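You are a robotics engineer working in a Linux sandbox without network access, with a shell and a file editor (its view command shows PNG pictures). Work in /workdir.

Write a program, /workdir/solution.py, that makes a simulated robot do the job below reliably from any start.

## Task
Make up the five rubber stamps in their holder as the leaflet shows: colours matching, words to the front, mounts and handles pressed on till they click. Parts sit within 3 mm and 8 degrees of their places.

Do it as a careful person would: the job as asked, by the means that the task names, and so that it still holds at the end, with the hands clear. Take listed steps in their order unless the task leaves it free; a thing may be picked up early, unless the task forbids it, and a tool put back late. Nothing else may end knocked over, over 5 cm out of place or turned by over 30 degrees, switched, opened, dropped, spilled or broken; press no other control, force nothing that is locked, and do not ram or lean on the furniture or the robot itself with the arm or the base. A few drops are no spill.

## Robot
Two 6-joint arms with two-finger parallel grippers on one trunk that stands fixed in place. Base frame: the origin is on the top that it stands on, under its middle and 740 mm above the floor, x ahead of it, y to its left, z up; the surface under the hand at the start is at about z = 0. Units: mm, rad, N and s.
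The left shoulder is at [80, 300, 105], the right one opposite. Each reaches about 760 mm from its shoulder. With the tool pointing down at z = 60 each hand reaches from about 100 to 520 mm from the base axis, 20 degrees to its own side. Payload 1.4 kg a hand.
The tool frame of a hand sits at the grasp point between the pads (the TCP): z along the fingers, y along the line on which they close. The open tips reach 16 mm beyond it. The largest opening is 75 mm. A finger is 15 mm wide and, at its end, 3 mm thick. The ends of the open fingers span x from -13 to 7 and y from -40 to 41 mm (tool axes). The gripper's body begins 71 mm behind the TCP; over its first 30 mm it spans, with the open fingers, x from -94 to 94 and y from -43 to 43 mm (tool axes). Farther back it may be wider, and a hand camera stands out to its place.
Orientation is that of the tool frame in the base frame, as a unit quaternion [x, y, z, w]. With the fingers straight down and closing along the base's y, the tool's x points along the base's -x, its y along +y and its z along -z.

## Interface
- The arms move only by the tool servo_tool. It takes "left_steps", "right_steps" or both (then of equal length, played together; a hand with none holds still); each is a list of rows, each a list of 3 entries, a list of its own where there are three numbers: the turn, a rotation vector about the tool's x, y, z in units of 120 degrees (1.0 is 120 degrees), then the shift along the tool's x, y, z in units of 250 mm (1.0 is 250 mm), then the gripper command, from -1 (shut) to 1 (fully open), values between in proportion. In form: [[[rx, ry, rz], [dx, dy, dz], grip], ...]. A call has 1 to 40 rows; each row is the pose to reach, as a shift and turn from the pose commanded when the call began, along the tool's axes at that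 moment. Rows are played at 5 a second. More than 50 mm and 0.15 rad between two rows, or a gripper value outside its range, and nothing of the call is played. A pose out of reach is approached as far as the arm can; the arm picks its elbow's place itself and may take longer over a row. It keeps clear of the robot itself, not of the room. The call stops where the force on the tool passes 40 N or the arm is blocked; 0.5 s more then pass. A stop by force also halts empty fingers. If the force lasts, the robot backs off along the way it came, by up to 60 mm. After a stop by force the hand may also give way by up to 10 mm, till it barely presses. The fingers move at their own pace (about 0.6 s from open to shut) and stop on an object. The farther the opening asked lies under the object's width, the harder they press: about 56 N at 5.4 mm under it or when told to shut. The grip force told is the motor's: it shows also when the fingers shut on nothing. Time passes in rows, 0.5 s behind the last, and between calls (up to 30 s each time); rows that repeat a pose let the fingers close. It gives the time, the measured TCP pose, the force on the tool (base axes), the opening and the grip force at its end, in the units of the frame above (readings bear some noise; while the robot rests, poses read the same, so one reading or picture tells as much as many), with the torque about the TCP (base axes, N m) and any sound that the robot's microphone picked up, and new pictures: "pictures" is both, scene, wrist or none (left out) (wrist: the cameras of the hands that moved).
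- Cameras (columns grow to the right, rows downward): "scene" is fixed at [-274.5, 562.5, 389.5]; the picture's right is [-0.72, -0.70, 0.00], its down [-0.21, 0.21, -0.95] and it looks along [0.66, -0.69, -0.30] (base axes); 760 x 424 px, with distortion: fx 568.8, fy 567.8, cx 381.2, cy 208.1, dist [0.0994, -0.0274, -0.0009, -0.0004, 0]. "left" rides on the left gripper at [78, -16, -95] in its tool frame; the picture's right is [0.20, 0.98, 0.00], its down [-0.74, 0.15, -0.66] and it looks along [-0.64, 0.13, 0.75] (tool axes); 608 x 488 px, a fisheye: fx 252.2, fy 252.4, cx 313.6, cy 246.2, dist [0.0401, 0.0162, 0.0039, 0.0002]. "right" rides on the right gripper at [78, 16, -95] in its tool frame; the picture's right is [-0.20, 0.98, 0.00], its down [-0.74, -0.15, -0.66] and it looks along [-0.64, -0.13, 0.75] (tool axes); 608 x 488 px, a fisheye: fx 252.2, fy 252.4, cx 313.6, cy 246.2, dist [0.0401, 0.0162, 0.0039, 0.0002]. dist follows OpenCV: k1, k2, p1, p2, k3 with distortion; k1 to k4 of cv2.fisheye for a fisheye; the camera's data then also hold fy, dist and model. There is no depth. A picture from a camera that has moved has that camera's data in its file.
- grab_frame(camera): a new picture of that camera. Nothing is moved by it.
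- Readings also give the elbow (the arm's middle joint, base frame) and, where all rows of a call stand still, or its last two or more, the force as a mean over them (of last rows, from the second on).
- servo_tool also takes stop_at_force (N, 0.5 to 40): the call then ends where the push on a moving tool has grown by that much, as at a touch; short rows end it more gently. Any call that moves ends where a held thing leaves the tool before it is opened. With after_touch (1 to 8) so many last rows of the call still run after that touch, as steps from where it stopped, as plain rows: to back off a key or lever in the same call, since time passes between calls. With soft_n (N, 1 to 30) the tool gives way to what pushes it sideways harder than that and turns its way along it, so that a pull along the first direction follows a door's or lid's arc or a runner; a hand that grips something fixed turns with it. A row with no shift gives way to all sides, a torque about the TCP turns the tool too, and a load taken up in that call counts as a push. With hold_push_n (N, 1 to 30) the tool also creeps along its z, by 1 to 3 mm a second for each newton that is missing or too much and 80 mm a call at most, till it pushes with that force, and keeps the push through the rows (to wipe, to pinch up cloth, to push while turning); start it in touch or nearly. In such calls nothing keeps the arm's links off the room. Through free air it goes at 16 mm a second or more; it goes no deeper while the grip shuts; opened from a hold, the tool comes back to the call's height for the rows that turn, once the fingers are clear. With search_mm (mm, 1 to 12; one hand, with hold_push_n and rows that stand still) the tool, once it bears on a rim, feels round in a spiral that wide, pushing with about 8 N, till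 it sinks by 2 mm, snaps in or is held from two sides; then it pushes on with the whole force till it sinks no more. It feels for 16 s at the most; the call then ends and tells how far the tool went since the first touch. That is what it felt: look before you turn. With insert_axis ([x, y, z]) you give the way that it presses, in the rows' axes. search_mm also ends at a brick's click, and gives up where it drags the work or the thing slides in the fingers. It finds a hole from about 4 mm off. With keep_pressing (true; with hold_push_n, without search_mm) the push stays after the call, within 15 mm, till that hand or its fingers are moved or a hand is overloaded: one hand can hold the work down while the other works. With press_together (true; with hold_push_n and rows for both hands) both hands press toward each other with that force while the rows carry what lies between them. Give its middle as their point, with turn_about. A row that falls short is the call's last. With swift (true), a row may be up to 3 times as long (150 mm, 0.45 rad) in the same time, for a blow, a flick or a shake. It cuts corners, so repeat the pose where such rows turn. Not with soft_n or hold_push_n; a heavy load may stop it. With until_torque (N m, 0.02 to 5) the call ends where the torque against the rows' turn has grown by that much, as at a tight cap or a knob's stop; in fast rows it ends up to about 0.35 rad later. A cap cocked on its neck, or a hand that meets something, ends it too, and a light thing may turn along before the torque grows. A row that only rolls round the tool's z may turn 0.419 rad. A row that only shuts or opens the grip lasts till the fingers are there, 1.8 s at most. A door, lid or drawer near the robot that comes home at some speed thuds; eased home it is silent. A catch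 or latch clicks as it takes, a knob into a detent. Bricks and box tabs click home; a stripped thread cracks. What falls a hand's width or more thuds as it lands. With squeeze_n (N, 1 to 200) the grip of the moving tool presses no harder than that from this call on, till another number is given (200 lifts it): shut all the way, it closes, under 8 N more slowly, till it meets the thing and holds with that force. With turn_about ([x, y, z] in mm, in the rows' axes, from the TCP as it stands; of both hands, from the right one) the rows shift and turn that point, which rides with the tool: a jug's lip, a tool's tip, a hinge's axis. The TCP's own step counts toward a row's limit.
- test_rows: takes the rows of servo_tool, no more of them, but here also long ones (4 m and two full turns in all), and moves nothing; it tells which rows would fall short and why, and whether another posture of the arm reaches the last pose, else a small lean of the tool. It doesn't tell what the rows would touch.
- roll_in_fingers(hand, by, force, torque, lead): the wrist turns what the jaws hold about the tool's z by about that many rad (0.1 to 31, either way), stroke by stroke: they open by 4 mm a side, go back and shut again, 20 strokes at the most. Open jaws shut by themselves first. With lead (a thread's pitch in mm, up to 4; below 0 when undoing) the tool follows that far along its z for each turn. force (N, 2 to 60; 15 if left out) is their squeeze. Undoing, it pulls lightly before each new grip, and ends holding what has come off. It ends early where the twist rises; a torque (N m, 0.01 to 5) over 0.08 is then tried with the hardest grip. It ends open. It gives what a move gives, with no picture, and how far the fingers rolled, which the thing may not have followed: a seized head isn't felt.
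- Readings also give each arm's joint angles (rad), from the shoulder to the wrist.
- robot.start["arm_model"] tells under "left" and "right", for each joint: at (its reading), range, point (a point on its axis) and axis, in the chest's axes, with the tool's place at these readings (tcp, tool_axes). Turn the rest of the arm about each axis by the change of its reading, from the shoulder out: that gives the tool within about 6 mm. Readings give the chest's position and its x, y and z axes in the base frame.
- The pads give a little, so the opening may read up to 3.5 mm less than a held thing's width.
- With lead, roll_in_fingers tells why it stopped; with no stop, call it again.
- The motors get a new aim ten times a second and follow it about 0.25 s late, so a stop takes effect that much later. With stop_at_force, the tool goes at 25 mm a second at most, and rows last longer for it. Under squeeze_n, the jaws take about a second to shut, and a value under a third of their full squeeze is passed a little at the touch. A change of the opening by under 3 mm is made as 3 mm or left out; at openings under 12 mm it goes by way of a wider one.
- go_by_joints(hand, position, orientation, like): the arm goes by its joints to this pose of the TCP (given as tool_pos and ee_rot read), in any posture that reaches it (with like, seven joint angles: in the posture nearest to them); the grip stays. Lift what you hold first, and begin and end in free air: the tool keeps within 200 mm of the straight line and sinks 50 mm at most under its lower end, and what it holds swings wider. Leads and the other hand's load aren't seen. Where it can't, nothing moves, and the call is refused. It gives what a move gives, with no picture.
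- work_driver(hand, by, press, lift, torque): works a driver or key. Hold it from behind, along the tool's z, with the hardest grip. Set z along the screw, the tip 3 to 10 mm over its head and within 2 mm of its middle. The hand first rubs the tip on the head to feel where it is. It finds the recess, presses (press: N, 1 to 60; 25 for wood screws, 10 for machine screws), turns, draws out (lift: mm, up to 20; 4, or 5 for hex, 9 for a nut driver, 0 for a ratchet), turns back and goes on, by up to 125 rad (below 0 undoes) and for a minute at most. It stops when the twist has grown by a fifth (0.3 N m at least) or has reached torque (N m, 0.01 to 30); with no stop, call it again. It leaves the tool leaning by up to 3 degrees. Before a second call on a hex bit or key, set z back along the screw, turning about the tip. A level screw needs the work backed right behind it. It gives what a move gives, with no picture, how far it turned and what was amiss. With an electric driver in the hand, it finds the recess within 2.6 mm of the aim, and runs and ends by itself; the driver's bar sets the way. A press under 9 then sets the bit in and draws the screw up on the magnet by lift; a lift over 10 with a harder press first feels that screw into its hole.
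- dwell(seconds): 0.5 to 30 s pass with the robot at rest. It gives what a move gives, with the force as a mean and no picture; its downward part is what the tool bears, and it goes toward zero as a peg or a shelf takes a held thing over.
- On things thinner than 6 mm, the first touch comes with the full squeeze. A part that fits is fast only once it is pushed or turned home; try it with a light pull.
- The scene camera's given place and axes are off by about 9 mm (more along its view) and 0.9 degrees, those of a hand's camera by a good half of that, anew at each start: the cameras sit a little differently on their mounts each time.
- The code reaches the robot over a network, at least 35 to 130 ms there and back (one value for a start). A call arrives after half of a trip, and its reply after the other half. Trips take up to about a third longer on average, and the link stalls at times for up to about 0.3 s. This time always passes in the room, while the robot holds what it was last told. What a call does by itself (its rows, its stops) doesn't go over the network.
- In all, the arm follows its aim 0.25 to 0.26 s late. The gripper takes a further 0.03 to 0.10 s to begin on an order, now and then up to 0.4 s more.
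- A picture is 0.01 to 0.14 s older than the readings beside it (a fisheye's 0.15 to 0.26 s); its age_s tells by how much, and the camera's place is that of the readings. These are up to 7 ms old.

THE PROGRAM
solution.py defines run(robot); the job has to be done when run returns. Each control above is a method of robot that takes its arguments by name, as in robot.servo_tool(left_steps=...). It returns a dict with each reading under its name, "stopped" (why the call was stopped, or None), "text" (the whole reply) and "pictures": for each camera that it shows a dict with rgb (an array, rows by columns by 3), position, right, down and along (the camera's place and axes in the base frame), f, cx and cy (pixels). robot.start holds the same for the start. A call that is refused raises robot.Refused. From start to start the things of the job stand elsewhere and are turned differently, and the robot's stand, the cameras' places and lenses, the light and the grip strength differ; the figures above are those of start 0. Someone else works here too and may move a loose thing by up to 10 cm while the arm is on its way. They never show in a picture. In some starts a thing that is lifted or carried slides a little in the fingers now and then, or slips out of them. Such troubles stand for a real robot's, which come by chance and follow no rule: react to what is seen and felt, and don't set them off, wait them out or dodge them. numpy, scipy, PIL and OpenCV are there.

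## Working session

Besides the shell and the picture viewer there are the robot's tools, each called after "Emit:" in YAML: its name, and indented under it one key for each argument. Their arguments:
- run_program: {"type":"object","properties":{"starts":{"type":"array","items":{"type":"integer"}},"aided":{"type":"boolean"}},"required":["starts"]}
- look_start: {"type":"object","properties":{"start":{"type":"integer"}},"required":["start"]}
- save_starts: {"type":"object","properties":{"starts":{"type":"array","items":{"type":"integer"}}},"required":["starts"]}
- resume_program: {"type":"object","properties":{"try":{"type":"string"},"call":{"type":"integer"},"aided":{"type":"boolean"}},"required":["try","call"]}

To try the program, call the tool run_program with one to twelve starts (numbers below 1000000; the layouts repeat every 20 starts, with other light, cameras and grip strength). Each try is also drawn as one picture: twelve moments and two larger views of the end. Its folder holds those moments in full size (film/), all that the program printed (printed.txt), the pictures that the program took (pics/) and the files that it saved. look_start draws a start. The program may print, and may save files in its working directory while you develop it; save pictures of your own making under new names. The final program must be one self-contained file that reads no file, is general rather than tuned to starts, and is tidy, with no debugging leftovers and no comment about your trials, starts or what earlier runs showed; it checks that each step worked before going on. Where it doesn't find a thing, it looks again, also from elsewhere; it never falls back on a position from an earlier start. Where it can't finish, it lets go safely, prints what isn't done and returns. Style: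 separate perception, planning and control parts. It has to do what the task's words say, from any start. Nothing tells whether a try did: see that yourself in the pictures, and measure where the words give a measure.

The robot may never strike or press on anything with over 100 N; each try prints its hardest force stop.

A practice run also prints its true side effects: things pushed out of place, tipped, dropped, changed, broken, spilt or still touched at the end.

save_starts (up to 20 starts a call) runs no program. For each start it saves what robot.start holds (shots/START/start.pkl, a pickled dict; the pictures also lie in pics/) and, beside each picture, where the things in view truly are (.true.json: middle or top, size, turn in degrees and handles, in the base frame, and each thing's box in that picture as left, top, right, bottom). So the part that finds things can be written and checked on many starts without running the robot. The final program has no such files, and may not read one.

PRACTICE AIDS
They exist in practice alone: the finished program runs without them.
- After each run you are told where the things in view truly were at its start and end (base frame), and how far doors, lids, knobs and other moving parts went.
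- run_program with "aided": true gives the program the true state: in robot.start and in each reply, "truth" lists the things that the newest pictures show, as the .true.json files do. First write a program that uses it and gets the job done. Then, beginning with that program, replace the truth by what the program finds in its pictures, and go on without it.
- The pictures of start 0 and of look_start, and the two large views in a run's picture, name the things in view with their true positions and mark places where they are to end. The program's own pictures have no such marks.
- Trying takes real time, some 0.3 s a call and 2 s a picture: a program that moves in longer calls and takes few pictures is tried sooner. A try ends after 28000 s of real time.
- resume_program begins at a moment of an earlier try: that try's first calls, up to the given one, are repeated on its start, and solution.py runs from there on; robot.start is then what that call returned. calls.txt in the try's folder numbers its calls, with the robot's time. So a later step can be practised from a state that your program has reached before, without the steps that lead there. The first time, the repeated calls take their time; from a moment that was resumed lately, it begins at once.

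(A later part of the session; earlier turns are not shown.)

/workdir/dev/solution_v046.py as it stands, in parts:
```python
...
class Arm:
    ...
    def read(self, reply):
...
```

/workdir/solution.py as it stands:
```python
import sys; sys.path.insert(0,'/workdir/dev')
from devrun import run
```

Emit:
run_program:
  starts: [270,272,273,276,277,278,279,280]

```text
start 270: the program ran to its end; ended at 1260 s after 781 calls; force stops 0; side effects: none; picture: runs/047_start270/film.png
truly, at the start (base frame, mm): stamp holder middle [269.0, -163.0, 10.0], turned -110.0 degrees; blue stamp die middle [498.0, 296.0, 8.0], turned -83.0 degrees; red stamp die middle [405.0, 75.0, 8.0], turned 97.0 degrees; green stamp die middle [454.0, 144.0, 8.0], turned 68.0 degrees; yellow stamp die middle [574.0, 213.0, 8.0], turned 89.0 degrees; white stamp die middle [300.0, 75.0, 8.0], turned 89.0 degrees; received stamp mount middle [456.0, -433.0, 9.0], turned -54.0 degrees; blue stamp handle middle [409.0, -188.0, 35.0], turned -92.0 degrees; urgent stamp mount middle [405.0, -517.0, 9.0], turned 129.0 degrees; red stamp handle middle [415.0, -3.0, 35.0], turned -92.0 degrees; copy stamp mount middle [377.0, -379.0, 9.0], turned -95.0 degrees; green stamp handle middle [406.0, -250.0, 35.0], turned -92.0 degrees; paid stamp mount middle [469.0, -357.0, 9.0], turned -98.0 degrees; yellow stamp handle middle [413.0, -64.0, 35.0], turned -92.0 degrees; void stamp mount middle [268.0, -428.0, 9.0], turned 56.0 degrees; white stamp handle middle [411.0, -126.0, 35.0], turned -92.0 degrees
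truly, at the end (base frame, mm): stamp holder middle [269.0, -163.0, 10.0], turned -110.0 degrees; blue stamp die middle [312.0, -42.0, 24.0], turned -110.0 degrees; red stamp die middle [286.0, -112.0, 24.0], turned -110.0 degrees; green stamp die middle [263.0, -177.0, 24.0], turned -110.0 degrees; yellow stamp die middle [241.0, -237.0, 24.0], turned -110.0 degrees; white stamp die middle [221.0, -292.0, 24.0], turned -110.0 degrees; received stamp mount middle [312.0, -42.0, 35.0], turned -110.0 degrees; blue stamp handle middle [312.0, -42.0, 63.0], turned -155.0 degrees; urgent stamp mount middle [286.0, -112.0, 35.0], turned -110.0 degrees; red stamp handle middle [286.0, -112.0, 63.0], turned -94.0 degrees; copy stamp mount middle [263.0, -177.0, 35.0], turned -110.0 degrees; green stamp handle middle [263.0, -177.0, 63.0], turned 25.0 degrees; paid stamp mount middle [241.0, -237.0, 35.0], turned -110.0 degrees; yellow stamp handle middle [241.0, -237.0, 63.0], turned -95.0 degrees; void stamp mount middle [221.0, -292.0, 35.0], turned -110.0 degrees; white stamp handle middle [221.0, -292.0, 63.0], turned -80.0 degrees
All five stamps are made up.
real 884 calls 781 looks 124

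start 272: the program ran to its end; ended at 1156 s after 733 calls; force stops 0; side effects: none; picture: runs/047_start272/film.png
truly, at the start (base frame, mm): stamp holder middle [281.0, -100.0, 10.0], turned -45.0 degrees; blue stamp die middle [-78.0, 144.0, 8.0], turned -12.0 degrees; red stamp die middle [154.0, 111.0, 8.0], turned -117.0 degrees; green stamp die middle [38.0, 94.0, 8.0], turned 41.0 degrees; yellow stamp die middle [87.0, -105.0, 8.0], turned -54.0 degrees; white stamp die middle [100.0, 148.0, 8.0], turned -103.0 degrees; received stamp mount middle [552.0, -301.0, 9.0], turned 50.0 degrees; blue stamp handle middle [412.0, -43.0, 35.0], turned -40.0 degrees; urgent stamp mount middle [652.0, -286.0, 9.0], turned -14.0 degrees; red stamp handle middle [269.0, 75.0, 35.0], turned -40.0 degrees; copy stamp mount middle [325.0, -305.0, 9.0], turned -14.0 degrees; green stamp handle middle [460.0, -83.0, 35.0], turned -40.0 degrees; paid stamp mount middle [480.0, -217.0, 9.0], turned -37.0 degrees; yellow stamp handle middle [317.0, 36.0, 35.0], turned -40.0 degrees; void stamp mount middle [546.0, -387.0, 9.0], turned -22.0 degrees; white stamp handle middle [365.0, -4.0, 35.0], turned -40.0 degrees
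truly, at the end (base frame, mm): stamp holder middle [281.0, -100.0, 10.0], turned -45.0 degrees; blue stamp die middle [190.0, -9.0, 24.0], turned -45.0 degrees; red stamp die middle [243.0, -63.0, 24.0], turned -45.0 degrees; green stamp die middle [291.0, -110.0, 24.0], turned -45.0 degrees; yellow stamp die middle [337.0, -156.0, 24.0], turned -45.0 degrees; white stamp die middle [378.0, -197.0, 24.0], turned -45.0 degrees; received stamp mount middle [190.0, -9.0, 35.0], turned -45.0 degrees; blue stamp handle middle [190.0, -9.0, 63.0], turned -75.0 degrees; urgent stamp mount middle [243.0, -63.0, 35.0], turned -46.0 degrees; red stamp handle middle [243.0, -63.0, 63.0], turned -31.0 degrees; copy stamp mount middle [291.0, -110.0, 35.0], turned -45.0 degrees; green stamp handle middle [291.0, -110.0, 63.0], turned 105.0 degrees; paid stamp mount middle [337.0, -156.0, 35.0], turned -45.0 degrees; yellow stamp handle middle [337.0, -156.0, 63.0], turned 149.0 degrees; void stamp mount middle [378.0, -197.0, 35.0], turned -45.0 degrees; white stamp handle middle [378.0, -197.0, 63.0], turned -16.0 degrees
All five stamps are made up.
real 933 calls 733 looks 121

start 273: the program ran to its end; ended at 1178 s after 730 calls; force stops 0; side effects: none; picture: runs/047_start273/film.png
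truly, at the start (base frame, mm): stamp holder middle [258.0, -131.0, 10.0], turned -44.0 degrees; blue stamp die middle [133.0, 122.0, 8.0], turned -81.0 degrees; red stamp die middle [150.0, 221.0, 8.0], turned 19.0 degrees; green stamp die middle [263.0, 70.0, 8.0], turned -17.0 degrees; yellow stamp die middle [14.0, -161.0, 8.0], turned -60.0 degrees; white stamp die middle [-85.0, 164.0, 8.0], turned -13.0 degrees; received stamp mount middle [487.0, -192.0, 9.0], turned -28.0 degrees; blue stamp handle middle [360.0, -124.0, 35.0], turned -45.0 degrees; urgent stamp mount middle [580.0, -292.0, 9.0], turned -37.0 degrees; red stamp handle middle [228.0, 8.0, 35.0], turned -45.0 degrees; copy stamp mount middle [282.0, -294.0, 9.0], turned -41.0 degrees; green stamp handle middle [404.0, -168.0, 35.0], turned -45.0 degrees; paid stamp mount middle [517.0, -319.0, 9.0], turned 138.0 degrees; yellow stamp handle middle [272.0, -36.0, 35.0], turned -45.0 degrees; void stamp mount middle [450.0, -470.0, 9.0], turned 24.0 degrees; white stamp handle middle [316.0, -80.0, 35.0], turned -45.0 degrees
truly, at the end (base frame, mm): stamp holder middle [258.0, -131.0, 10.0], turned -44.0 degrees; blue stamp die middle [168.0, -42.0, 24.0], turned -44.0 degrees; red stamp die middle [221.0, -93.0, 24.0], turned -44.0 degrees; green stamp die middle [270.0, -142.0, 24.0], turned -45.0 degrees; yellow stamp die middle [315.0, -187.0, 24.0], turned -45.0 degrees; white stamp die middle [356.0, -227.0, 24.0], turned -44.0 degrees; received stamp mount middle [168.0, -42.0, 35.0], turned -44.0 degrees; blue stamp handle middle [168.0, -42.0, 63.0], turned 46.0 degrees; urgent stamp mount middle [221.0, -93.0, 35.0], turned -44.0 degrees; red stamp handle middle [221.0, -93.0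, 63.0], turned 31.0 degrees; copy stamp mount middle [270.0, -142.0, 35.0], turned -44.0 degrees; green stamp handle middle [270.0, -142.0, 63.0], turned 75.0 degrees; paid stamp mount middle [315.0, -187.0, 35.0], turned -45.0 degrees; yellow stamp handle middle [315.0, -187.0, 63.0], turned 30.0 degrees; void stamp mount middle [356.0, -227.0, 35.0], turned -45.0 degrees; white stamp handle middle [356.0, -227.0, 63.0], turned -75.0 degrees
All five stamps are made up.
real 933 calls 730 looks 118

start 276: the program ran to its end; ended at 1247 s after 765 calls; force stops 0; side effects: none; picture: runs/047_start276/film.png
truly, at the start (base frame, mm): stamp holder middle [317.0, -217.0, 10.0], turned -40.0 degrees; blue stamp die middle [106.0, 66.0, 8.0], turned 35.0 degrees; red stamp die middle [335.0, -6.0, 8.0], turned -58.0 degrees; green stamp die middle [311.0, 201.0, 8.0], turned -91.0 degrees; yellow stamp die middle [213.0, -235.0, 8.0], turned 131.0 degrees; white stamp die middle [160.0, -26.0, 8.0], turned 87.0 degrees; received stamp mount middle [587.0, -396.0, 9.0], turned -78.0 degrees; blue stamp handle middle [431.0, -194.0, 35.0], turned -45.0 degrees; urgent stamp mount middle [703.0, -310.0, 9.0], turned 130.0 degrees; red stamp handle middle [299.0, -63.0, 35.0], turned -45.0 degrees; copy stamp mount middle [450.0, -420.0, 9.0], turned -3.0 degrees; green stamp handle middle [474.0, -238.0, 35.0], turned -45.0 degrees; paid stamp mount middle [569.0, -280.0, 9.0], turned -115.0 degrees; yellow stamp handle middle [343.0, -107.0, 35.0], turned -45.0 degrees; void stamp mount middle [448.0, -513.0, 9.0], turned -152.0 degrees; white stamp handle middle [387.0, -151.0, 35.0], turned -45.0 degrees
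truly, at the end (base frame, mm): stamp holder middle [317.0, -217.0, 10.0], turned -40.0 degrees; blue stamp die middle [220.0, -136.0, 24.0], turned -40.0 degrees; red stamp die middle [277.0, -183.0, 24.0], turned -40.0 degrees; green stamp die middle [330.0, -227.0, 24.0], turned -40.0 degrees; yellow stamp die middle [378.0, -267.0, 24.0], turned -40.0 degrees; white stamp die middle [424.0, -304.0, 24.0], turned -40.0 degrees; received stamp mount middle [220.0, -136.0, 35.0], turned -39.0 degrees; blue stamp handle middle [220.0, -136.0, 63.0], turned 66.0 degrees; urgent stamp mount middle [277.0, -183.0, 35.0], turned -39.0 degrees; red stamp handle middle [277.0, -183.0, 63.0], turned 156.0 degrees; copy stamp mount middle [330.0, -227.0, 35.0], turned -40.0 degrees; green stamp handle middle [330.0, -227.0, 63.0], turned -40.0 degrees; paid stamp mount middle [378.0, -267.0, 35.0], turned -39.0 degrees; yellow stamp handle middle [378.0, -267.0, 63.0], turned -68.0 degrees; void stamp mount middle [424.0, -304.0, 35.0], turned -40.0 degrees; white stamp handle middle [424.0, -304.0, 63.0], turned 36.0 degrees
All five stamps are made up.
real 923 calls 765 looks 122

start 277: the program ran to its end; ended at 1377 s after 829 calls; force stops 0; side effects: none; picture: runs/047_start277/film.png
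truly, at the start (base frame, mm): stamp holder middle [325.0, -244.0, 10.0], turned -86.0 degrees; blue stamp die middle [214.0, -140.0, 8.0], turned 86.0 degrees; red stamp die middle [226.0, 34.0, 8.0], turned -172.0 degrees; green stamp die middle [536.0, 36.0, 8.0], turned 64.0 degrees; yellow stamp die middle [328.0, 158.0, 8.0], turned 163.0 degrees; white stamp die middle [483.0, -102.0, 8.0], turned 90.0 degrees; received stamp mount middle [459.0, -494.0, 9.0], turned 158.0 degrees; blue stamp handle middle [414.0, -331.0, 35.0], turned -92.0 degrees; urgent stamp mount middle [539.0, -491.0, 9.0], turned 35.0 degrees; red stamp handle middle [447.0, 10.0, 11.0], turned 23.0 degrees; copy stamp mount middle [242.0, -496.0, 9.0], turned -35.0 degrees; green stamp handle middle [412.0, -393.0, 35.0], turned -92.0 degrees; paid stamp mount middle [329.0, -532.0, 9.0], turned -99.0 degrees; yellow stamp handle middle [418.0, -207.0, 35.0], turned -92.0 degrees; void stamp mount middle [369.0, -620.0, 9.0], turned -122.0 degrees; white stamp handle middle [416.0, -269.0, 35.0], turned -92.0 degrees
truly, at the end (base frame, mm): stamp holder middle [325.0, -244.0, 10.0], turned -86.0 degrees; blue stamp die middle [317.0, -117.0, 24.0], turned -87.0 degrees; red stamp die middle [322.0, -192.0, 24.0], turned -86.0 degrees; green stamp die middle [326.0, -260.0, 24.0], turned -86.0 degrees; yellow stamp die middle [330.0, -323.0, 24.0], turned -86.0 degrees; white stamp die middle [334.0, -381.0, 24.0], turned -86.0 degrees; received stamp mount middle [317.0, -117.0, 35.0], turned -86.0 degrees; blue stamp handle middle [317.0, -117.0, 63.0], turned -132.0 degrees; urgent stamp mount middle [322.0, -192.0, 35.0], turned -86.0 degrees; red stamp handle middle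 [322.0, -192.0, 63.0], turned 129.0 degrees; copy stamp mount middle [326.0, -260.0, 35.0], turned -86.0 degrees; green stamp handle middle [326.0, -260.0, 63.0], turned 124.0 degrees; paid stamp mount middle [330.0, -323.0, 35.0], turned -86.0 degrees; yellow stamp handle middle [330.0, -323.0, 63.0], turned 108.0 degrees; void stamp mount middle [334.0, -381.0, 35.0], turned -86.0 degrees; white stamp handle middle [334.0, -381.0, 63.0], turned 109.0 degrees
white die: it has moved
white die: the fingers did not close on it as they should
All five stamps are made up.
real 999 calls 829 looks 132

start 278: the program ran to its end; ended at 1256 s after 753 calls; force stops 0; side effects: none; picture: runs/047_start278/film.png
truly, at the start (base frame, mm): stamp holder middle [323.0, -234.0, 10.0], turned -44.0 degrees; blue stamp die middle [165.0, -23.0, 8.0], turned -12.0 degrees; red stamp die middle [191.0, 114.0, 8.0], turned -122.0 degrees; green stamp die middle [371.0, -32.0, 8.0], turned 150.0 degrees; yellow stamp die middle [1.0, 141.0, 8.0], turned -173.0 degrees; white stamp die middle [92.0, 122.0, 8.0], turned -124.0 degrees; received stamp mount middle [557.0, -277.0, 9.0], turned -73.0 degrees; blue stamp handle middle [415.0, -176.0, 35.0], turned -41.0 degrees; urgent stamp mount middle [591.0, -368.0, 9.0], turned -42.0 degrees; red stamp handle middle [274.0, -54.0, 35.0], turned -41.0 degrees; copy stamp mount middle [471.0, -415.0, 9.0], turned -33.0 degrees; green stamp handle middle [462.0, -216.0, 35.0], turned -41.0 degrees; paid stamp mount middle [513.0, -340.0, 9.0], turned 124.0 degrees; yellow stamp handle middle [321.0, -95.0, 35.0], turned -41.0 degrees; void stamp mount middle [424.0, -483.0, 9.0], turned -26.0 degrees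; white stamp handle middle [368.0, -135.0, 35.0], turned -41.0 degrees
truly, at the end (base frame, mm): stamp holder middle [323.0, -234.0, 10.0], turned -44.0 degrees; blue stamp die middle [231.0, -146.0, 24.0], turned -44.0 degrees; red stamp die middle [285.0, -198.0, 24.0], turned -43.0 degrees; green stamp die middle [334.0, -245.0, 24.0], turned -44.0 degrees; yellow stamp die middle [380.0, -288.0, 24.0], turned -44.0 degrees; white stamp die middle [423.0, -329.0, 24.0], turned -44.0 degrees; received stamp mount middle [231.0, -146.0, 35.0], turned -43.0 degrees; blue stamp handle middle [231.0, -146.0, 63.0], turned 76.0 degrees; urgent stamp mount middle [285.0, -198.0, 35.0], turned -43.0 degrees; red stamp handle middle [285.0, -198.0, 63.0], turned -134.0 degrees; copy stamp mount middle [334.0, -245.0, 35.0], turned -44.0 degrees; green stamp handle middle [334.0, -245.0, 63.0], turned -29.0 degrees; paid stamp mount middle [380.0, -288.0, 35.0], turned -44.0 degrees; yellow stamp handle middle [380.0, -288.0, 63.0], turned -164.0 degrees; void stamp mount middle [423.0, -329.0, 35.0], turned -43.0 degrees; white stamp handle middle [423.0, -329.0, 63.0], turned 152.0 degrees
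All five stamps are made up.
real 920 calls 753 looks 121

start 279: the program ran to its end; ended at 1360 s after 831 calls; force stops 0; side effects: none; picture: runs/047_start279/film.png
truly, at the start (base frame, mm): stamp holder middle [211.0, -170.0, 10.0], turned 141.0 degrees; blue stamp die middle [158.0, 143.0, 8.0], turned 14.0 degrees; red stamp die middle [339.0, 3.0, 8.0], turned -56.0 degrees; green stamp die middle [428.0, -60.0, 8.0], turned -130.0 degrees; yellow stamp die middle [240.0, 166.0, 8.0], turned 30.0 degrees; white stamp die middle [88.0, 72.0, 8.0], turned -90.0 degrees; received stamp mount middle [608.0, -154.0, 9.0], turned -153.0 degrees; blue stamp handle middle [359.0, -115.0, 35.0], turned -40.0 degrees; urgent stamp mount middle [601.0, -314.0, 9.0], turned -27.0 degrees; red stamp handle middle [216.0, 4.0, 35.0], turned -40.0 degrees; copy stamp mount middle [366.0, -343.0, 9.0], turned 86.0 degrees; green stamp handle middle [523.0, -118.0, 11.0], turned 24.0 degrees; paid stamp mount middle [507.0, -240.0, 9.0], turned -33.0 degrees; yellow stamp handle middle [264.0, -36.0, 35.0], turned -40.0 degrees; void stamp mount middle [513.0, -355.0, 9.0], turned 179.0 degrees; white stamp handle middle [311.0, -75.0, 35.0], turned -40.0 degrees
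truly, at the end (base frame, mm): stamp holder middle [211.0, -170.0, 10.0], turned 141.0 degrees; blue stamp die middle [310.0, -250.0, 24.0], turned 141.0 degrees; red stamp die middle [252.0, -203.0, 24.0], turned 141.0 degrees; green stamp die middle [199.0, -159.0, 24.0], turned 141.0 degrees; yellow stamp die middle [150.0, -119.0, 24.0], turned 141.0 degrees; white stamp die middle [104.0, -82.0, 24.0], turned 141.0 degrees; received stamp mount middle [310.0, -250.0, 35.0], turned 141.0 degrees; blue stamp handle middle [310.0, -250.0, 63.0], turned -55.0 degrees; urgent stamp mount middle [252.0, -203.0, 35.0], turned 141.0 degrees; red stamp handle middle [252.0, -203.0, 63.0], turned -99.0 degrees; copy stamp mount middle [199.0, -159.0, 35.0], turned 141.0 degrees; green stamp handle middle [199.0, -159.0, 63.0], turned 29.0 degrees; paid stamp mount middle [150.0, -119.0, 35.0], turned 141.0 degrees; yellow stamp handle middle [150.0, -119.0, 63.0], turned 6.0 degrees; void stamp mount middle [104.0, -82.0, 35.0], turned 141.0 degrees; white stamp handle middle [104.0, -82.0, 63.0], turned 21.0 degrees
green handle: it does not go in
All five stamps are made up.
real 1029 calls 831 looks 131

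start 280: the program ran to its end; ended at 1315 s after 806 calls; force stops 0; side effects: none; picture: runs/047_start280/film.png
truly, at the start (base frame, mm): stamp holder middle [271.0, -198.0, 10.0], turned -79.0 degrees; blue stamp die middle [309.0, 81.0, 8.0], turned -158.0 degrees; red stamp die middle [294.0, 266.0, 8.0], turned -77.0 degrees; green stamp die middle [417.0, 156.0, 8.0], turned 70.0 degrees; yellow stamp die middle [530.0, 87.0, 8.0], turned 134.0 degrees; white stamp die middle [166.0, 36.0, 8.0], turned 140.0 degrees; received stamp mount middle [480.0, -498.0, 9.0], turned -151.0 degrees; blue stamp handle middle [434.0, -303.0, 35.0], turned -98.0 degrees; urgent stamp mount middle [452.0, -612.0, 9.0], turned -113.0 degrees; red stamp handle middle [458.0, -19.0, 11.0], turned 113.0 degrees; copy stamp mount middle [334.0, -483.0, 9.0], turned 118.0 degrees; green stamp handle middle [425.0, -364.0, 35.0], turned -98.0 degrees; paid stamp mount middle [396.0, -439.0, 9.0], turned -102.0 degrees; yellow stamp handle middle [450.0, -180.0, 35.0], turned -98.0 degrees; void stamp mount middle [216.0, -471.0, 9.0], turned -68.0 degrees; white stamp handle middle [442.0, -241.0, 35.0], turned -98.0 degrees
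truly, at the end (base frame, mm): stamp holder middle [271.0, -198.0, 10.0], turned -79.0 degrees; blue stamp die middle [248.0, -74.0, 24.0], turned -79.0 degrees; red stamp die middle [262.0, -146.0, 24.0], turned -79.0 degrees; green stamp die middle [274.0, -213.0, 24.0], turned -79.0 degrees; yellow stamp die middle [286.0, -275.0, 24.0], turned -79.0 degrees; white stamp die middle [298.0, -333.0, 24.0], turned -79.0 degrees; received stamp mount middle [248.0, -74.0, 35.0], turned -79.0 degrees; blue stamp handle middle [248.0, -74.0, 63.0], turned -3.0 degrees; red stamp handle middle [262.0, -146.0, 63.0], turned -87.0 degrees; copy stamp mount middle [274.0, -213.0, 35.0], turned -79.0 degrees; green stamp handle middle [274.0, -213.0, 63.0], turned 11.0 degrees; paid stamp mount middle [286.0, -275.0, 35.0], turned -79.0 degrees; yellow stamp handle middle [286.0, -275.0, 63.0], turned -50.0 degrees; void stamp mount middle [298.0, -333.0, 35.0], turned -80.0 degrees; white stamp handle middle [298.0, -333.0, 63.0], turned -19.0 degrees; handle block middle [441.0, -241.0, 8.0], turned -98.0 degrees
red handle: it does not go in
All five stamps are made up.
real 978 calls 806 looks 130
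```

```bash
cd /workdir && cp dev/solution_v046.py solution.py && wc solution.py && python -c "import ast;ast.parse(open('solution.py').read())" && grep -n "open(\|pickle\|truth\|imwrite\|imread" solution.py | head -20; cat dev/inject.json
```

```text
  2705  17087 143936 solution.py
{}
```

Emit:
run_program:
  starts: [281,282,283,284,285,286,287,288]

```text
start 281: the program ran to its end; ended at 1328 s after 811 calls; force stops 0; side effects: none; picture: runs/048_start281/film.png
truly, at the start (base frame, mm): stamp holder middle [278.0, -125.0, 10.0], turned -44.0 degrees; blue stamp die middle [71.0, 161.0, 8.0], turned 164.0 degrees; red stamp die middle [153.0, -158.0, 8.0], turned 45.0 degrees; green stamp die middle [360.0, 64.0, 8.0], turned 122.0 degrees; yellow stamp die middle [185.0, 75.0, 8.0], turned 139.0 degrees; white stamp die middle [291.0, 213.0, 8.0], turned 5.0 degrees; received stamp mount middle [587.0, -197.0, 9.0], turned -53.0 degrees; blue stamp handle middle [406.0, -77.0, 35.0], turned -46.0 degrees; urgent stamp mount middle [657.0, -321.0, 9.0], turned -63.0 degrees; red stamp handle middle [277.0, 57.0, 35.0], turned -46.0 degrees; copy stamp mount middle [479.0, -391.0, 9.0], turned -16.0 degrees; green stamp handle middle [449.0, -121.0, 35.0], turned -46.0 degrees; paid stamp mount middle [475.0, -253.0, 9.0], turned -111.0 degrees; yellow stamp handle middle [320.0, 12.0, 35.0], turned -46.0 degrees; void stamp mount middle [532.0, -500.0, 9.0], turned -29.0 degrees; white stamp handle middle [363.0, -32.0, 35.0], turned -46.0 degrees
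truly, at the end (base frame, mm): stamp holder middle [278.0, -125.0, 10.0], turned -44.0 degrees; blue stamp die middle [186.0, -36.0, 24.0], turned -44.0 degrees; red stamp die middle [240.0, -90.0, 24.0], turned -44.0 degrees; green stamp die middle [289.0, -137.0, 24.0], turned -44.0 degrees; yellow stamp die middle [336.0, -180.0, 24.0], turned -44.0 degrees; white stamp die middle [377.0, -221.0, 24.0], turned -44.0 degrees; received stamp mount middle [186.0, -36.0, 35.0], turned -44.0 degrees; blue stamp handle middle [186.0, -36.0, 63.0], turned 166.0 degrees; urgent stamp mount middle [240.0, -90.0, 35.0], turned -44.0 degrees; red stamp handle middle [240.0, -90.0, 63.0], turned 136.0 degrees; copy stamp mount middle [289.0, -137.0, 35.0], turned -44.0 degrees; green stamp handle middle [289.0, -137.0, 63.0], turned -74.0 degrees; paid stamp mount middle [336.0, -180.0, 35.0], turned -43.0 degrees; yellow stamp handle middle [336.0, -180.0, 63.0], turned -88.0 degrees; void stamp mount middle [377.0, -221.0, 35.0], turned -43.0 degrees; white stamp handle middle [377.0, -221.0, 63.0], turned 137.0 degrees
All five stamps are made up.

start 282: the program ran to its end; ended at 1196 s after 730 calls; force stops 0; side effects: none; picture: runs/048_start282/film.png
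truly, at the start (base frame, mm): stamp holder middle [304.0, -193.0, 10.0], turned -39.0 degrees; blue stamp die middle [225.0, 124.0, 8.0], turned -110.0 degrees; red stamp die middle [136.0, 116.0, 8.0], turned 122.0 degrees; green stamp die middle [228.0, 17.0, 8.0], turned 54.0 degrees; yellow stamp die middle [251.0, 239.0, 8.0], turned -32.0 degrees; white stamp die middle [365.0, 38.0, 8.0], turned -87.0 degrees; received stamp mount middle [581.0, -193.0, 9.0], turned -45.0 degrees; blue stamp handle middle [414.0, -145.0, 35.0], turned -50.0 degrees; urgent stamp mount middle [595.0, -303.0, 9.0], turned 46.0 degrees; red stamp handle middle [294.0, -3.0, 35.0], turned -50.0 degrees; copy stamp mount middle [413.0, -413.0, 9.0], turned -62.0 degrees; green stamp handle middle [454.0, -193.0, 35.0], turned -50.0 degrees; paid stamp mount middle [538.0, -268.0, 9.0], turned -55.0 degrees; yellow stamp handle middle [334.0, -51.0, 35.0], turned -50.0 degrees; void stamp mount middle [543.0, -448.0, 9.0], turned -46.0 degrees; white stamp handle middle [374.0, -98.0, 35.0], turned -50.0 degrees
truly, at the end (base frame, mm): stamp holder middle [304.0, -193.0, 10.0], turned -39.0 degrees; blue stamp die middle [207.0, -113.0, 24.0], turned -39.0 degrees; red stamp die middle [264.0, -159.0, 24.0], turned -39.0 degrees; green stamp die middle [317.0, -202.0, 24.0], turned -39.0 degrees; yellow stamp die middle [367.0, -243.0, 24.0], turned -39.0 degrees; white stamp die middle [411.0, -279.0, 24.0], turned -39.0 degrees; received stamp mount middle [207.0, -113.0, 35.0], turned -39.0 degrees; blue stamp handle middle [207.0, -113.0, 63.0], turned -174.0 degrees; urgent stamp mount middle [264.0, -159.0, 35.0], turned -39.0 degrees; red stamp handle middle [264.0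, -159.0, 63.0], turned 141.0 degrees; copy stamp mount middle [317.0, -202.0, 35.0], turned -39.0 degrees; green stamp handle middle [317.0, -202.0, 63.0], turned -40.0 degrees; paid stamp mount middle [367.0, -243.0, 35.0], turned -39.0 degrees; yellow stamp handle middle [367.0, -243.0, 63.0], turned -128.0 degrees; void stamp mount middle [411.0, -279.0, 35.0], turned -39.0 degrees; white stamp handle middle [411.0, -279.0, 63.0], turned -55.0 degrees
All five stamps are made up.

start 283: the program ran to its end; ended at 1067 s after 676 calls; force stops 0; side effects: none; picture: runs/048_start283/film.png
truly, at the start (base frame, mm): stamp holder middle [235.0, -164.0, 10.0], turned -77.0 degrees; blue stamp die middle [507.0, 81.0, 8.0], turned 173.0 degrees; red stamp die middle [232.0, 251.0, 8.0], turned -5.0 degrees; green stamp die middle [378.0, 234.0, 8.0], turned -113.0 degrees; yellow stamp die middle [337.0, 90.0, 8.0], turned 121.0 degrees; white stamp die middle [426.0, -8.0, 8.0], turned -52.0 degrees; received stamp mount middle [413.0, -449.0, 9.0], turned -127.0 degrees; blue stamp handle middle [402.0, -287.0, 35.0], turned -87.0 degrees; urgent stamp mount middle [340.0, -574.0, 9.0], turned -169.0 degrees; red stamp handle middle [392.0, -101.0, 35.0], turned -87.0 degrees; copy stamp mount middle [180.0, -437.0, 9.0], turned 156.0 degrees; green stamp handle middle [406.0, -349.0, 35.0], turned -87.0 degrees; paid stamp mount middle [255.0, -471.0, 9.0], turned -105.0 degrees; yellow stamp handle middle [395.0, -163.0, 35.0], turned -87.0 degrees; void stamp mount middle [320.0, -475.0, 9.0], turned -63.0 degrees; white stamp handle middle [399.0, -225.0, 35.0], turned -87.0 degrees
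truly, at the end (base frame, mm): stamp holder middle [235.0, -164.0, 10.0], turned -77.0 degrees; blue stamp die middle [206.0, -40.0, 24.0], turned -77.0 degrees; red stamp die middle [223.0, -113.0, 24.0], turned -77.0 degrees; green stamp die middle [238.0, -179.0, 24.0], turned -77.0 degrees; yellow stamp die middle [253.0, -241.0, 24.0], turned -77.0 degrees; white stamp die middle [266.0, -299.0, 24.0], turned -77.0 degrees; received stamp mount middle [206.0, -40.0, 35.0], turned -76.0 degrees; blue stamp handle middle [206.0, -40.0, 63.0], turned -91.0 degrees; urgent stamp mount middle [223.0, -113.0, 35.0], turned -77.0 degrees; red stamp handle middle [223.0, -113.0, 63.0], turned -47.0 degrees; copy stamp mount middle [238.0, -179.0, 35.0], turned -77.0 degrees; green stamp handle middle [238.0, -179.0, 63.0], turned -17.0 degrees; paid stamp mount middle [253.0, -241.0, 35.0], turned -77.0 degrees; yellow stamp handle middle [253.0, -241.0, 63.0], turned -107.0 degrees; void stamp mount middle [266.0, -299.0, 35.0], turned -76.0 degrees; white stamp handle middle [266.0, -299.0, 63.0], turned -151.0 degrees
All five stamps are made up.

start 284: the program ran to its end; ended at 1372 s after 804 calls; force stops 0; side effects: none; picture: runs/048_start284/film.png
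truly, at the start (base frame, mm): stamp holder middle [334.0, -194.0, 10.0], turned -92.0 degrees; blue stamp die middle [502.0, 78.0, 8.0], turned 72.0 degrees; red stamp die middle [236.0, -108.0, 8.0], turned -4.0 degrees; green stamp die middle [440.0, 12.0, 8.0], turned -116.0 degrees; yellow stamp die middle [434.0, 161.0, 8.0], turned -108.0 degrees; white stamp die middle [246.0, 124.0, 8.0], turned -121.0 degrees; received stamp mount middle [505.0, -510.0, 9.0], turned -93.0 degrees; blue stamp handle middle [424.0, -325.0, 35.0], turned -89.0 degrees; urgent stamp mount middle [412.0, -629.0, 9.0], turned -100.0 degrees; red stamp handle middle [419.0, -139.0, 35.0], turned -89.0 degrees; copy stamp mount middle [274.0, -499.0, 9.0], turned -153.0 degrees; green stamp handle middle [425.0, -387.0, 35.0], turned -89.0 degrees; paid stamp mount middle [366.0, -512.0, 9.0], turned -78.0 degrees; yellow stamp handle middle [421.0, -201.0, 35.0], turned -89.0 degrees; void stamp mount middle [314.0, -600.0, 9.0], turned -179.0 degrees; white stamp handle middle [422.0, -263.0, 35.0], turned -89.0 degrees
truly, at the end (base frame, mm): stamp holder middle [334.0, -194.0, 10.0], turned -92.0 degrees; blue stamp die middle [339.0, -66.0, 24.0], turned -92.0 degrees; red stamp die middle [336.0, -141.0, 24.0], turned -92.0 degrees; green stamp die middle [334.0, -209.0, 24.0], turned -92.0 degrees; yellow stamp die middle [331.0, -272.0, 24.0], turned -92.0 degrees; white stamp die middle [328.0, -331.0, 24.0], turned -92.0 degrees; received stamp mount middle [339.0, -66.0, 35.0], turned -93.0 degrees; blue stamp handle middle [339.0, -66.0, 63.0], turned -138.0 degrees; urgent stamp mount middle [336.0, -141.0, 35.0], turned -92.0 degrees; red stamp handle middle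 [336.0, -141.0, 63.0], turned 12.0 degrees; copy stamp mount middle [334.0, -209.0, 35.0], turned -92.0 degrees; green stamp handle middle [334.0, -209.0, 63.0], turned -63.0 degrees; paid stamp mount middle [331.0, -272.0, 35.0], turned -93.0 degrees; yellow stamp handle middle [331.0, -272.0, 63.0], turned -3.0 degrees; void stamp mount middle [328.0, -331.0, 35.0], turned -92.0 degrees; white stamp handle middle [328.0, -331.0, 63.0], turned -92.0 degrees
red mount: it does not go in
All five stamps are made up.

start 285: the program ran to its end; ended at 1186 s after 739 calls; force stops 0; side effects: none; picture: runs/048_start285/film.png
truly, at the start (base frame, mm): stamp holder middle [299.0, -179.0, 10.0], turned -84.0 degrees; blue stamp die middle [467.0, 45.0, 8.0], turned -153.0 degrees; red stamp die middle [554.0, 227.0, 8.0], turned -15.0 degrees; green stamp die middle [535.0, 152.0, 8.0], turned 116.0 degrees; yellow stamp die middle [449.0, 313.0, 8.0], turned 131.0 degrees; white stamp die middle [178.0, 32.0, 8.0], turned 162.0 degrees; received stamp mount middle [401.0, -462.0, 9.0], turned -105.0 degrees; blue stamp handle middle [438.0, -228.0, 35.0], turned -89.0 degrees; urgent stamp mount middle [479.0, -462.0, 9.0], turned -103.0 degrees; red stamp handle middle [435.0, -42.0, 35.0], turned -89.0 degrees; copy stamp mount middle [178.0, -376.0, 9.0], turned -170.0 degrees; green stamp handle middle [440.0, -290.0, 35.0], turned -89.0 degrees; paid stamp mount middle [434.0, -372.0, 9.0], turned -74.0 degrees; yellow stamp handle middle [436.0, -104.0, 35.0], turned -89.0 degrees; void stamp mount middle [313.0, -515.0, 9.0], turned -69.0 degrees; white stamp handle middle [437.0, -166.0, 35.0], turned -89.0 degrees
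truly, at the end (base frame, mm): stamp holder middle [299.0, -179.0, 10.0], turned -84.0 degrees; red stamp die middle [294.0, -127.0, 24.0], turned -84.0 degrees; green stamp die middle [301.0, -195.0, 24.0], turned -84.0 degrees; yellow stamp die middle [306.0, -258.0, 24.0], turned -84.0 degrees; white stamp die middle [313.0, -316.0, 24.0], turned -84.0 degrees; blue stamp handle middle [286.0, -54.0, 63.0], turned -39.0 degrees; urgent stamp mount middle [294.0, -127.0, 35.0], turned -84.0 degrees; red stamp handle middle [294.0, -127.0, 63.0], turned -84.0 degrees; copy stamp mount middle [301.0, -195.0, 35.0], turned -85.0 degrees; green stamp handle middle [301.0, -195.0, 63.0], turned 36.0 degrees; paid stamp mount middle [306.0, -258.0, 35.0], turned -84.0 degrees; yellow stamp handle middle [306.0, -258.0, 63.0], turned -99.0 degrees; void stamp mount middle [313.0, -316.0, 35.0], turned -84.0 degrees; white stamp handle middle [313.0, -316.0, 63.0], turned -69.0 degrees; handle block middle [436.0, -166.0, 8.0], turned -89.0 degrees
All five stamps are made up.

start 286: the program ran to its end; ended at 1126 s after 693 calls; force stops 0; side effects: none; picture: runs/048_start286/film.png
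truly, at the start (base frame, mm): stamp holder middle [311.0, -226.0, 10.0], turned -83.0 degrees; blue stamp die middle [492.0, 164.0, 8.0], turned -65.0 degrees; red stamp die middle [194.0, -143.0, 8.0], turned 4.0 degrees; green stamp die middle [302.0, 85.0, 8.0], turned -109.0 degrees; yellow stamp die middle [231.0, 75.0, 8.0], turned 87.0 degrees; white stamp die middle [374.0, 24.0, 8.0], turned 77.0 degrees; received stamp mount middle [583.0, -445.0, 9.0], turned -71.0 degrees; blue stamp handle middle [415.0, -286.0, 35.0], turned -89.0 degrees; urgent stamp mount middle [405.0, -581.0, 9.0], turned -65.0 degrees; red stamp handle middle [413.0, -100.0, 35.0], turned -89.0 degrees; copy stamp mount middle [212.0, -506.0, 9.0], turned -49.0 degrees; green stamp handle middle [415.0, -348.0, 35.0], turned -89.0 degrees; paid stamp mount middle [461.0, -490.0, 9.0], turned -105.0 degrees; yellow stamp handle middle [413.0, -162.0, 35.0], turned -89.0 degrees; void stamp mount middle [193.0, -597.0, 9.0], turned 128.0 degrees; white stamp handle middle [414.0, -224.0, 35.0], turned -89.0 degrees
truly, at the end (base frame, mm): stamp holder middle [311.0, -226.0, 10.0], turned -83.0 degrees; blue stamp die middle [296.0, -101.0, 24.0], turned -83.0 degrees; red stamp die middle [306.0, -175.0, 24.0], turned -83.0 degrees; green stamp die middle [314.0, -243.0, 24.0], turned -83.0 degrees; yellow stamp die middle [322.0, -305.0, 24.0], turned -83.0 degrees; white stamp die middle [329.0, -364.0, 24.0], turned -83.0 degrees; received stamp mount middle [296.0, -101.0, 35.0], turned -84.0 degrees; blue stamp handle middle [296.0, -101.0, 63.0], turned -98.0 degrees; urgent stamp mount middle [306.0, -175.0, 35.0], turned -83.0 degrees; red stamp handle middle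 [306.0, -175.0, 63.0], turned 97.0 degrees; copy stamp mount middle [314.0, -243.0, 35.0], turned -83.0 degrees; green stamp handle middle [314.0, -243.0, 63.0], turned -158.0 degrees; paid stamp mount middle [322.0, -305.0, 35.0], turned -83.0 degrees; yellow stamp handle middle [322.0, -305.0, 63.0], turned -172.0 degrees; void stamp mount middle [329.0, -364.0, 35.0], turned -82.0 degrees; white stamp handle middle [329.0, -364.0, 63.0], turned 128.0 degrees
All five stamps are made up.

start 287: the program ran to its end; ended at 1172 s after 733 calls; force stops 0; side effects: none; picture: runs/048_start287/film.png
truly, at the start (base frame, mm): stamp holder middle [286.0, -249.0, 10.0], turned -95.0 degrees; blue stamp die middle [185.0, -91.0, 8.0], turned 41.0 degrees; red stamp die middle [404.0, 32.0, 8.0], turned -14.0 degrees; green stamp die middle [516.0, 142.0, 8.0], turned -132.0 degrees; yellow stamp die middle [497.0, 4.0, 8.0], turned -93.0 degrees; white stamp die middle [325.0, 221.0, 8.0], turned 72.0 degrees; received stamp mount middle [422.0, -554.0, 9.0], turned -82.0 degrees; blue stamp handle middle [451.0, -260.0, 35.0], turned -83.0 degrees; urgent stamp mount middle [297.0, -663.0, 9.0], turned -124.0 degrees; red stamp handle middle [428.0, -75.0, 35.0], turned -83.0 degrees; copy stamp mount middle [337.0, -478.0, 9.0], turned -87.0 degrees; green stamp handle middle [402.0, -404.0, 11.0], turned -9.0 degrees; paid stamp mount middle [464.0, -462.0, 9.0], turned -95.0 degrees; yellow stamp handle middle [436.0, -137.0, 35.0], turned -83.0 degrees; void stamp mount middle [204.0, -527.0, 9.0], turned -51.0 degrees; white stamp handle middle [444.0, -198.0, 35.0], turned -83.0 degrees
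truly, at the end (base frame, mm): stamp holder middle [286.0, -249.0, 10.0], turned -95.0 degrees; blue stamp die middle [298.0, -122.0, 24.0], turned -95.0 degrees; red stamp die middle [290.0, -196.0, 24.0], turned -95.0 degrees; green stamp die middle [285.0, -264.0, 24.0], turned -95.0 degrees; yellow stamp die middle [280.0, -328.0, 24.0], turned -95.0 degrees; white stamp die middle [274.0, -386.0, 24.0], turned -95.0 degrees; received stamp mount middle [298.0, -122.0, 35.0], turned -95.0 degrees; blue stamp handle middle [298.0, -122.0, 63.0], turned 24.0 degrees; urgent stamp mount middle [290.0, -196.0, 35.0], turned -95.0 degrees; red stamp handle middle [290.0, -196.0, 63.0], turned -95.0 degrees; copy stamp mount middle [285.0, -264.0, 35.0], turned -95.0 degrees; green stamp handle middle [285.0, -264.0, 63.0], turned -124.0 degrees; paid stamp mount middle [280.0, -328.0, 35.0], turned -95.0 degrees; yellow stamp handle middle [280.0, -328.0, 63.0], turned -95.0 degrees; void stamp mount middle [274.0, -386.0, 35.0], turned -95.0 degrees; white stamp handle middle [274.0, -386.0, 63.0], turned -95.0 degrees
All five stamps are made up.

start 288: the program ran to its end; ended at 1256 s after 760 calls; force stops 0; side effects: none; picture: runs/048_start288/film.png
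truly, at the start (base frame, mm): stamp holder middle [313.0, -199.0, 10.0], turned -90.0 degrees; blue stamp die middle [198.0, -47.0, 8.0], turned 48.0 degrees; red stamp die middle [476.0, 103.0, 8.0], turned -69.0 degrees; green stamp die middle [189.0, -210.0, 8.0], turned 125.0 degrees; yellow stamp die middle [273.0, 101.0, 8.0], turned 129.0 degrees; white stamp die middle [426.0, 213.0, 8.0], turned 116.0 degrees; received stamp mount middle [529.0, -459.0, 9.0], turned -125.0 degrees; blue stamp handle middle [409.0, -340.0, 35.0], turned -95.0 degrees; urgent stamp mount middle [401.0, -573.0, 9.0], turned -82.0 degrees; red stamp handle middle [426.0, -155.0, 35.0], turned -95.0 degrees; copy stamp mount middle [244.0, -513.0, 9.0], turned -69.0 degrees; green stamp handle middle [403.0, -402.0, 35.0], turned -95.0 degrees; paid stamp mount middle [441.0, -475.0, 9.0], turned -56.0 degrees; yellow stamp handle middle [421.0, -217.0, 35.0], turned -95.0 degrees; void stamp mount middle [307.0, -551.0, 9.0], turned -84.0 degrees; white stamp handle middle [415.0, -278.0, 35.0], turned -95.0 degrees
truly, at the end (base frame, mm): stamp holder middle [313.0, -199.0, 10.0], turned -90.0 degrees; blue stamp die middle [313.0, -72.0, 24.0], turned -90.0 degrees; red stamp die middle [313.0, -146.0, 24.0], turned -90.0 degrees; green stamp die middle [314.0, -214.0, 24.0], turned -90.0 degrees; yellow stamp die middle [314.0, -278.0, 24.0], turned -90.0 degrees; white stamp die middle [313.0, -337.0, 24.0], turned -90.0 degrees; received stamp mount middle [313.0, -72.0, 35.0], turned -90.0 degrees; blue stamp handle middle [313.0, -72.0, 63.0], turned -46.0 degrees; urgent stamp mount middle [313.0, -146.0, 35.0], turned -90.0 degrees; copy stamp mount middle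 [314.0, -214.0, 35.0], turned -90.0 degrees; green stamp handle middle [314.0, -214.0, 63.0], turned -90.0 degrees; paid stamp mount middle [314.0, -278.0, 35.0], turned -90.0 degrees; yellow stamp handle middle [314.0, -278.0, 63.0], turned -119.0 degrees; void stamp mount middle [313.0, -337.0, 35.0], turned -90.0 degrees; white stamp handle middle [313.0, -337.0, 63.0], turned -90.0 degrees; handle block middle [414.0, -278.0, 8.0], turned -95.0 degrees
All five stamps are made up.
```

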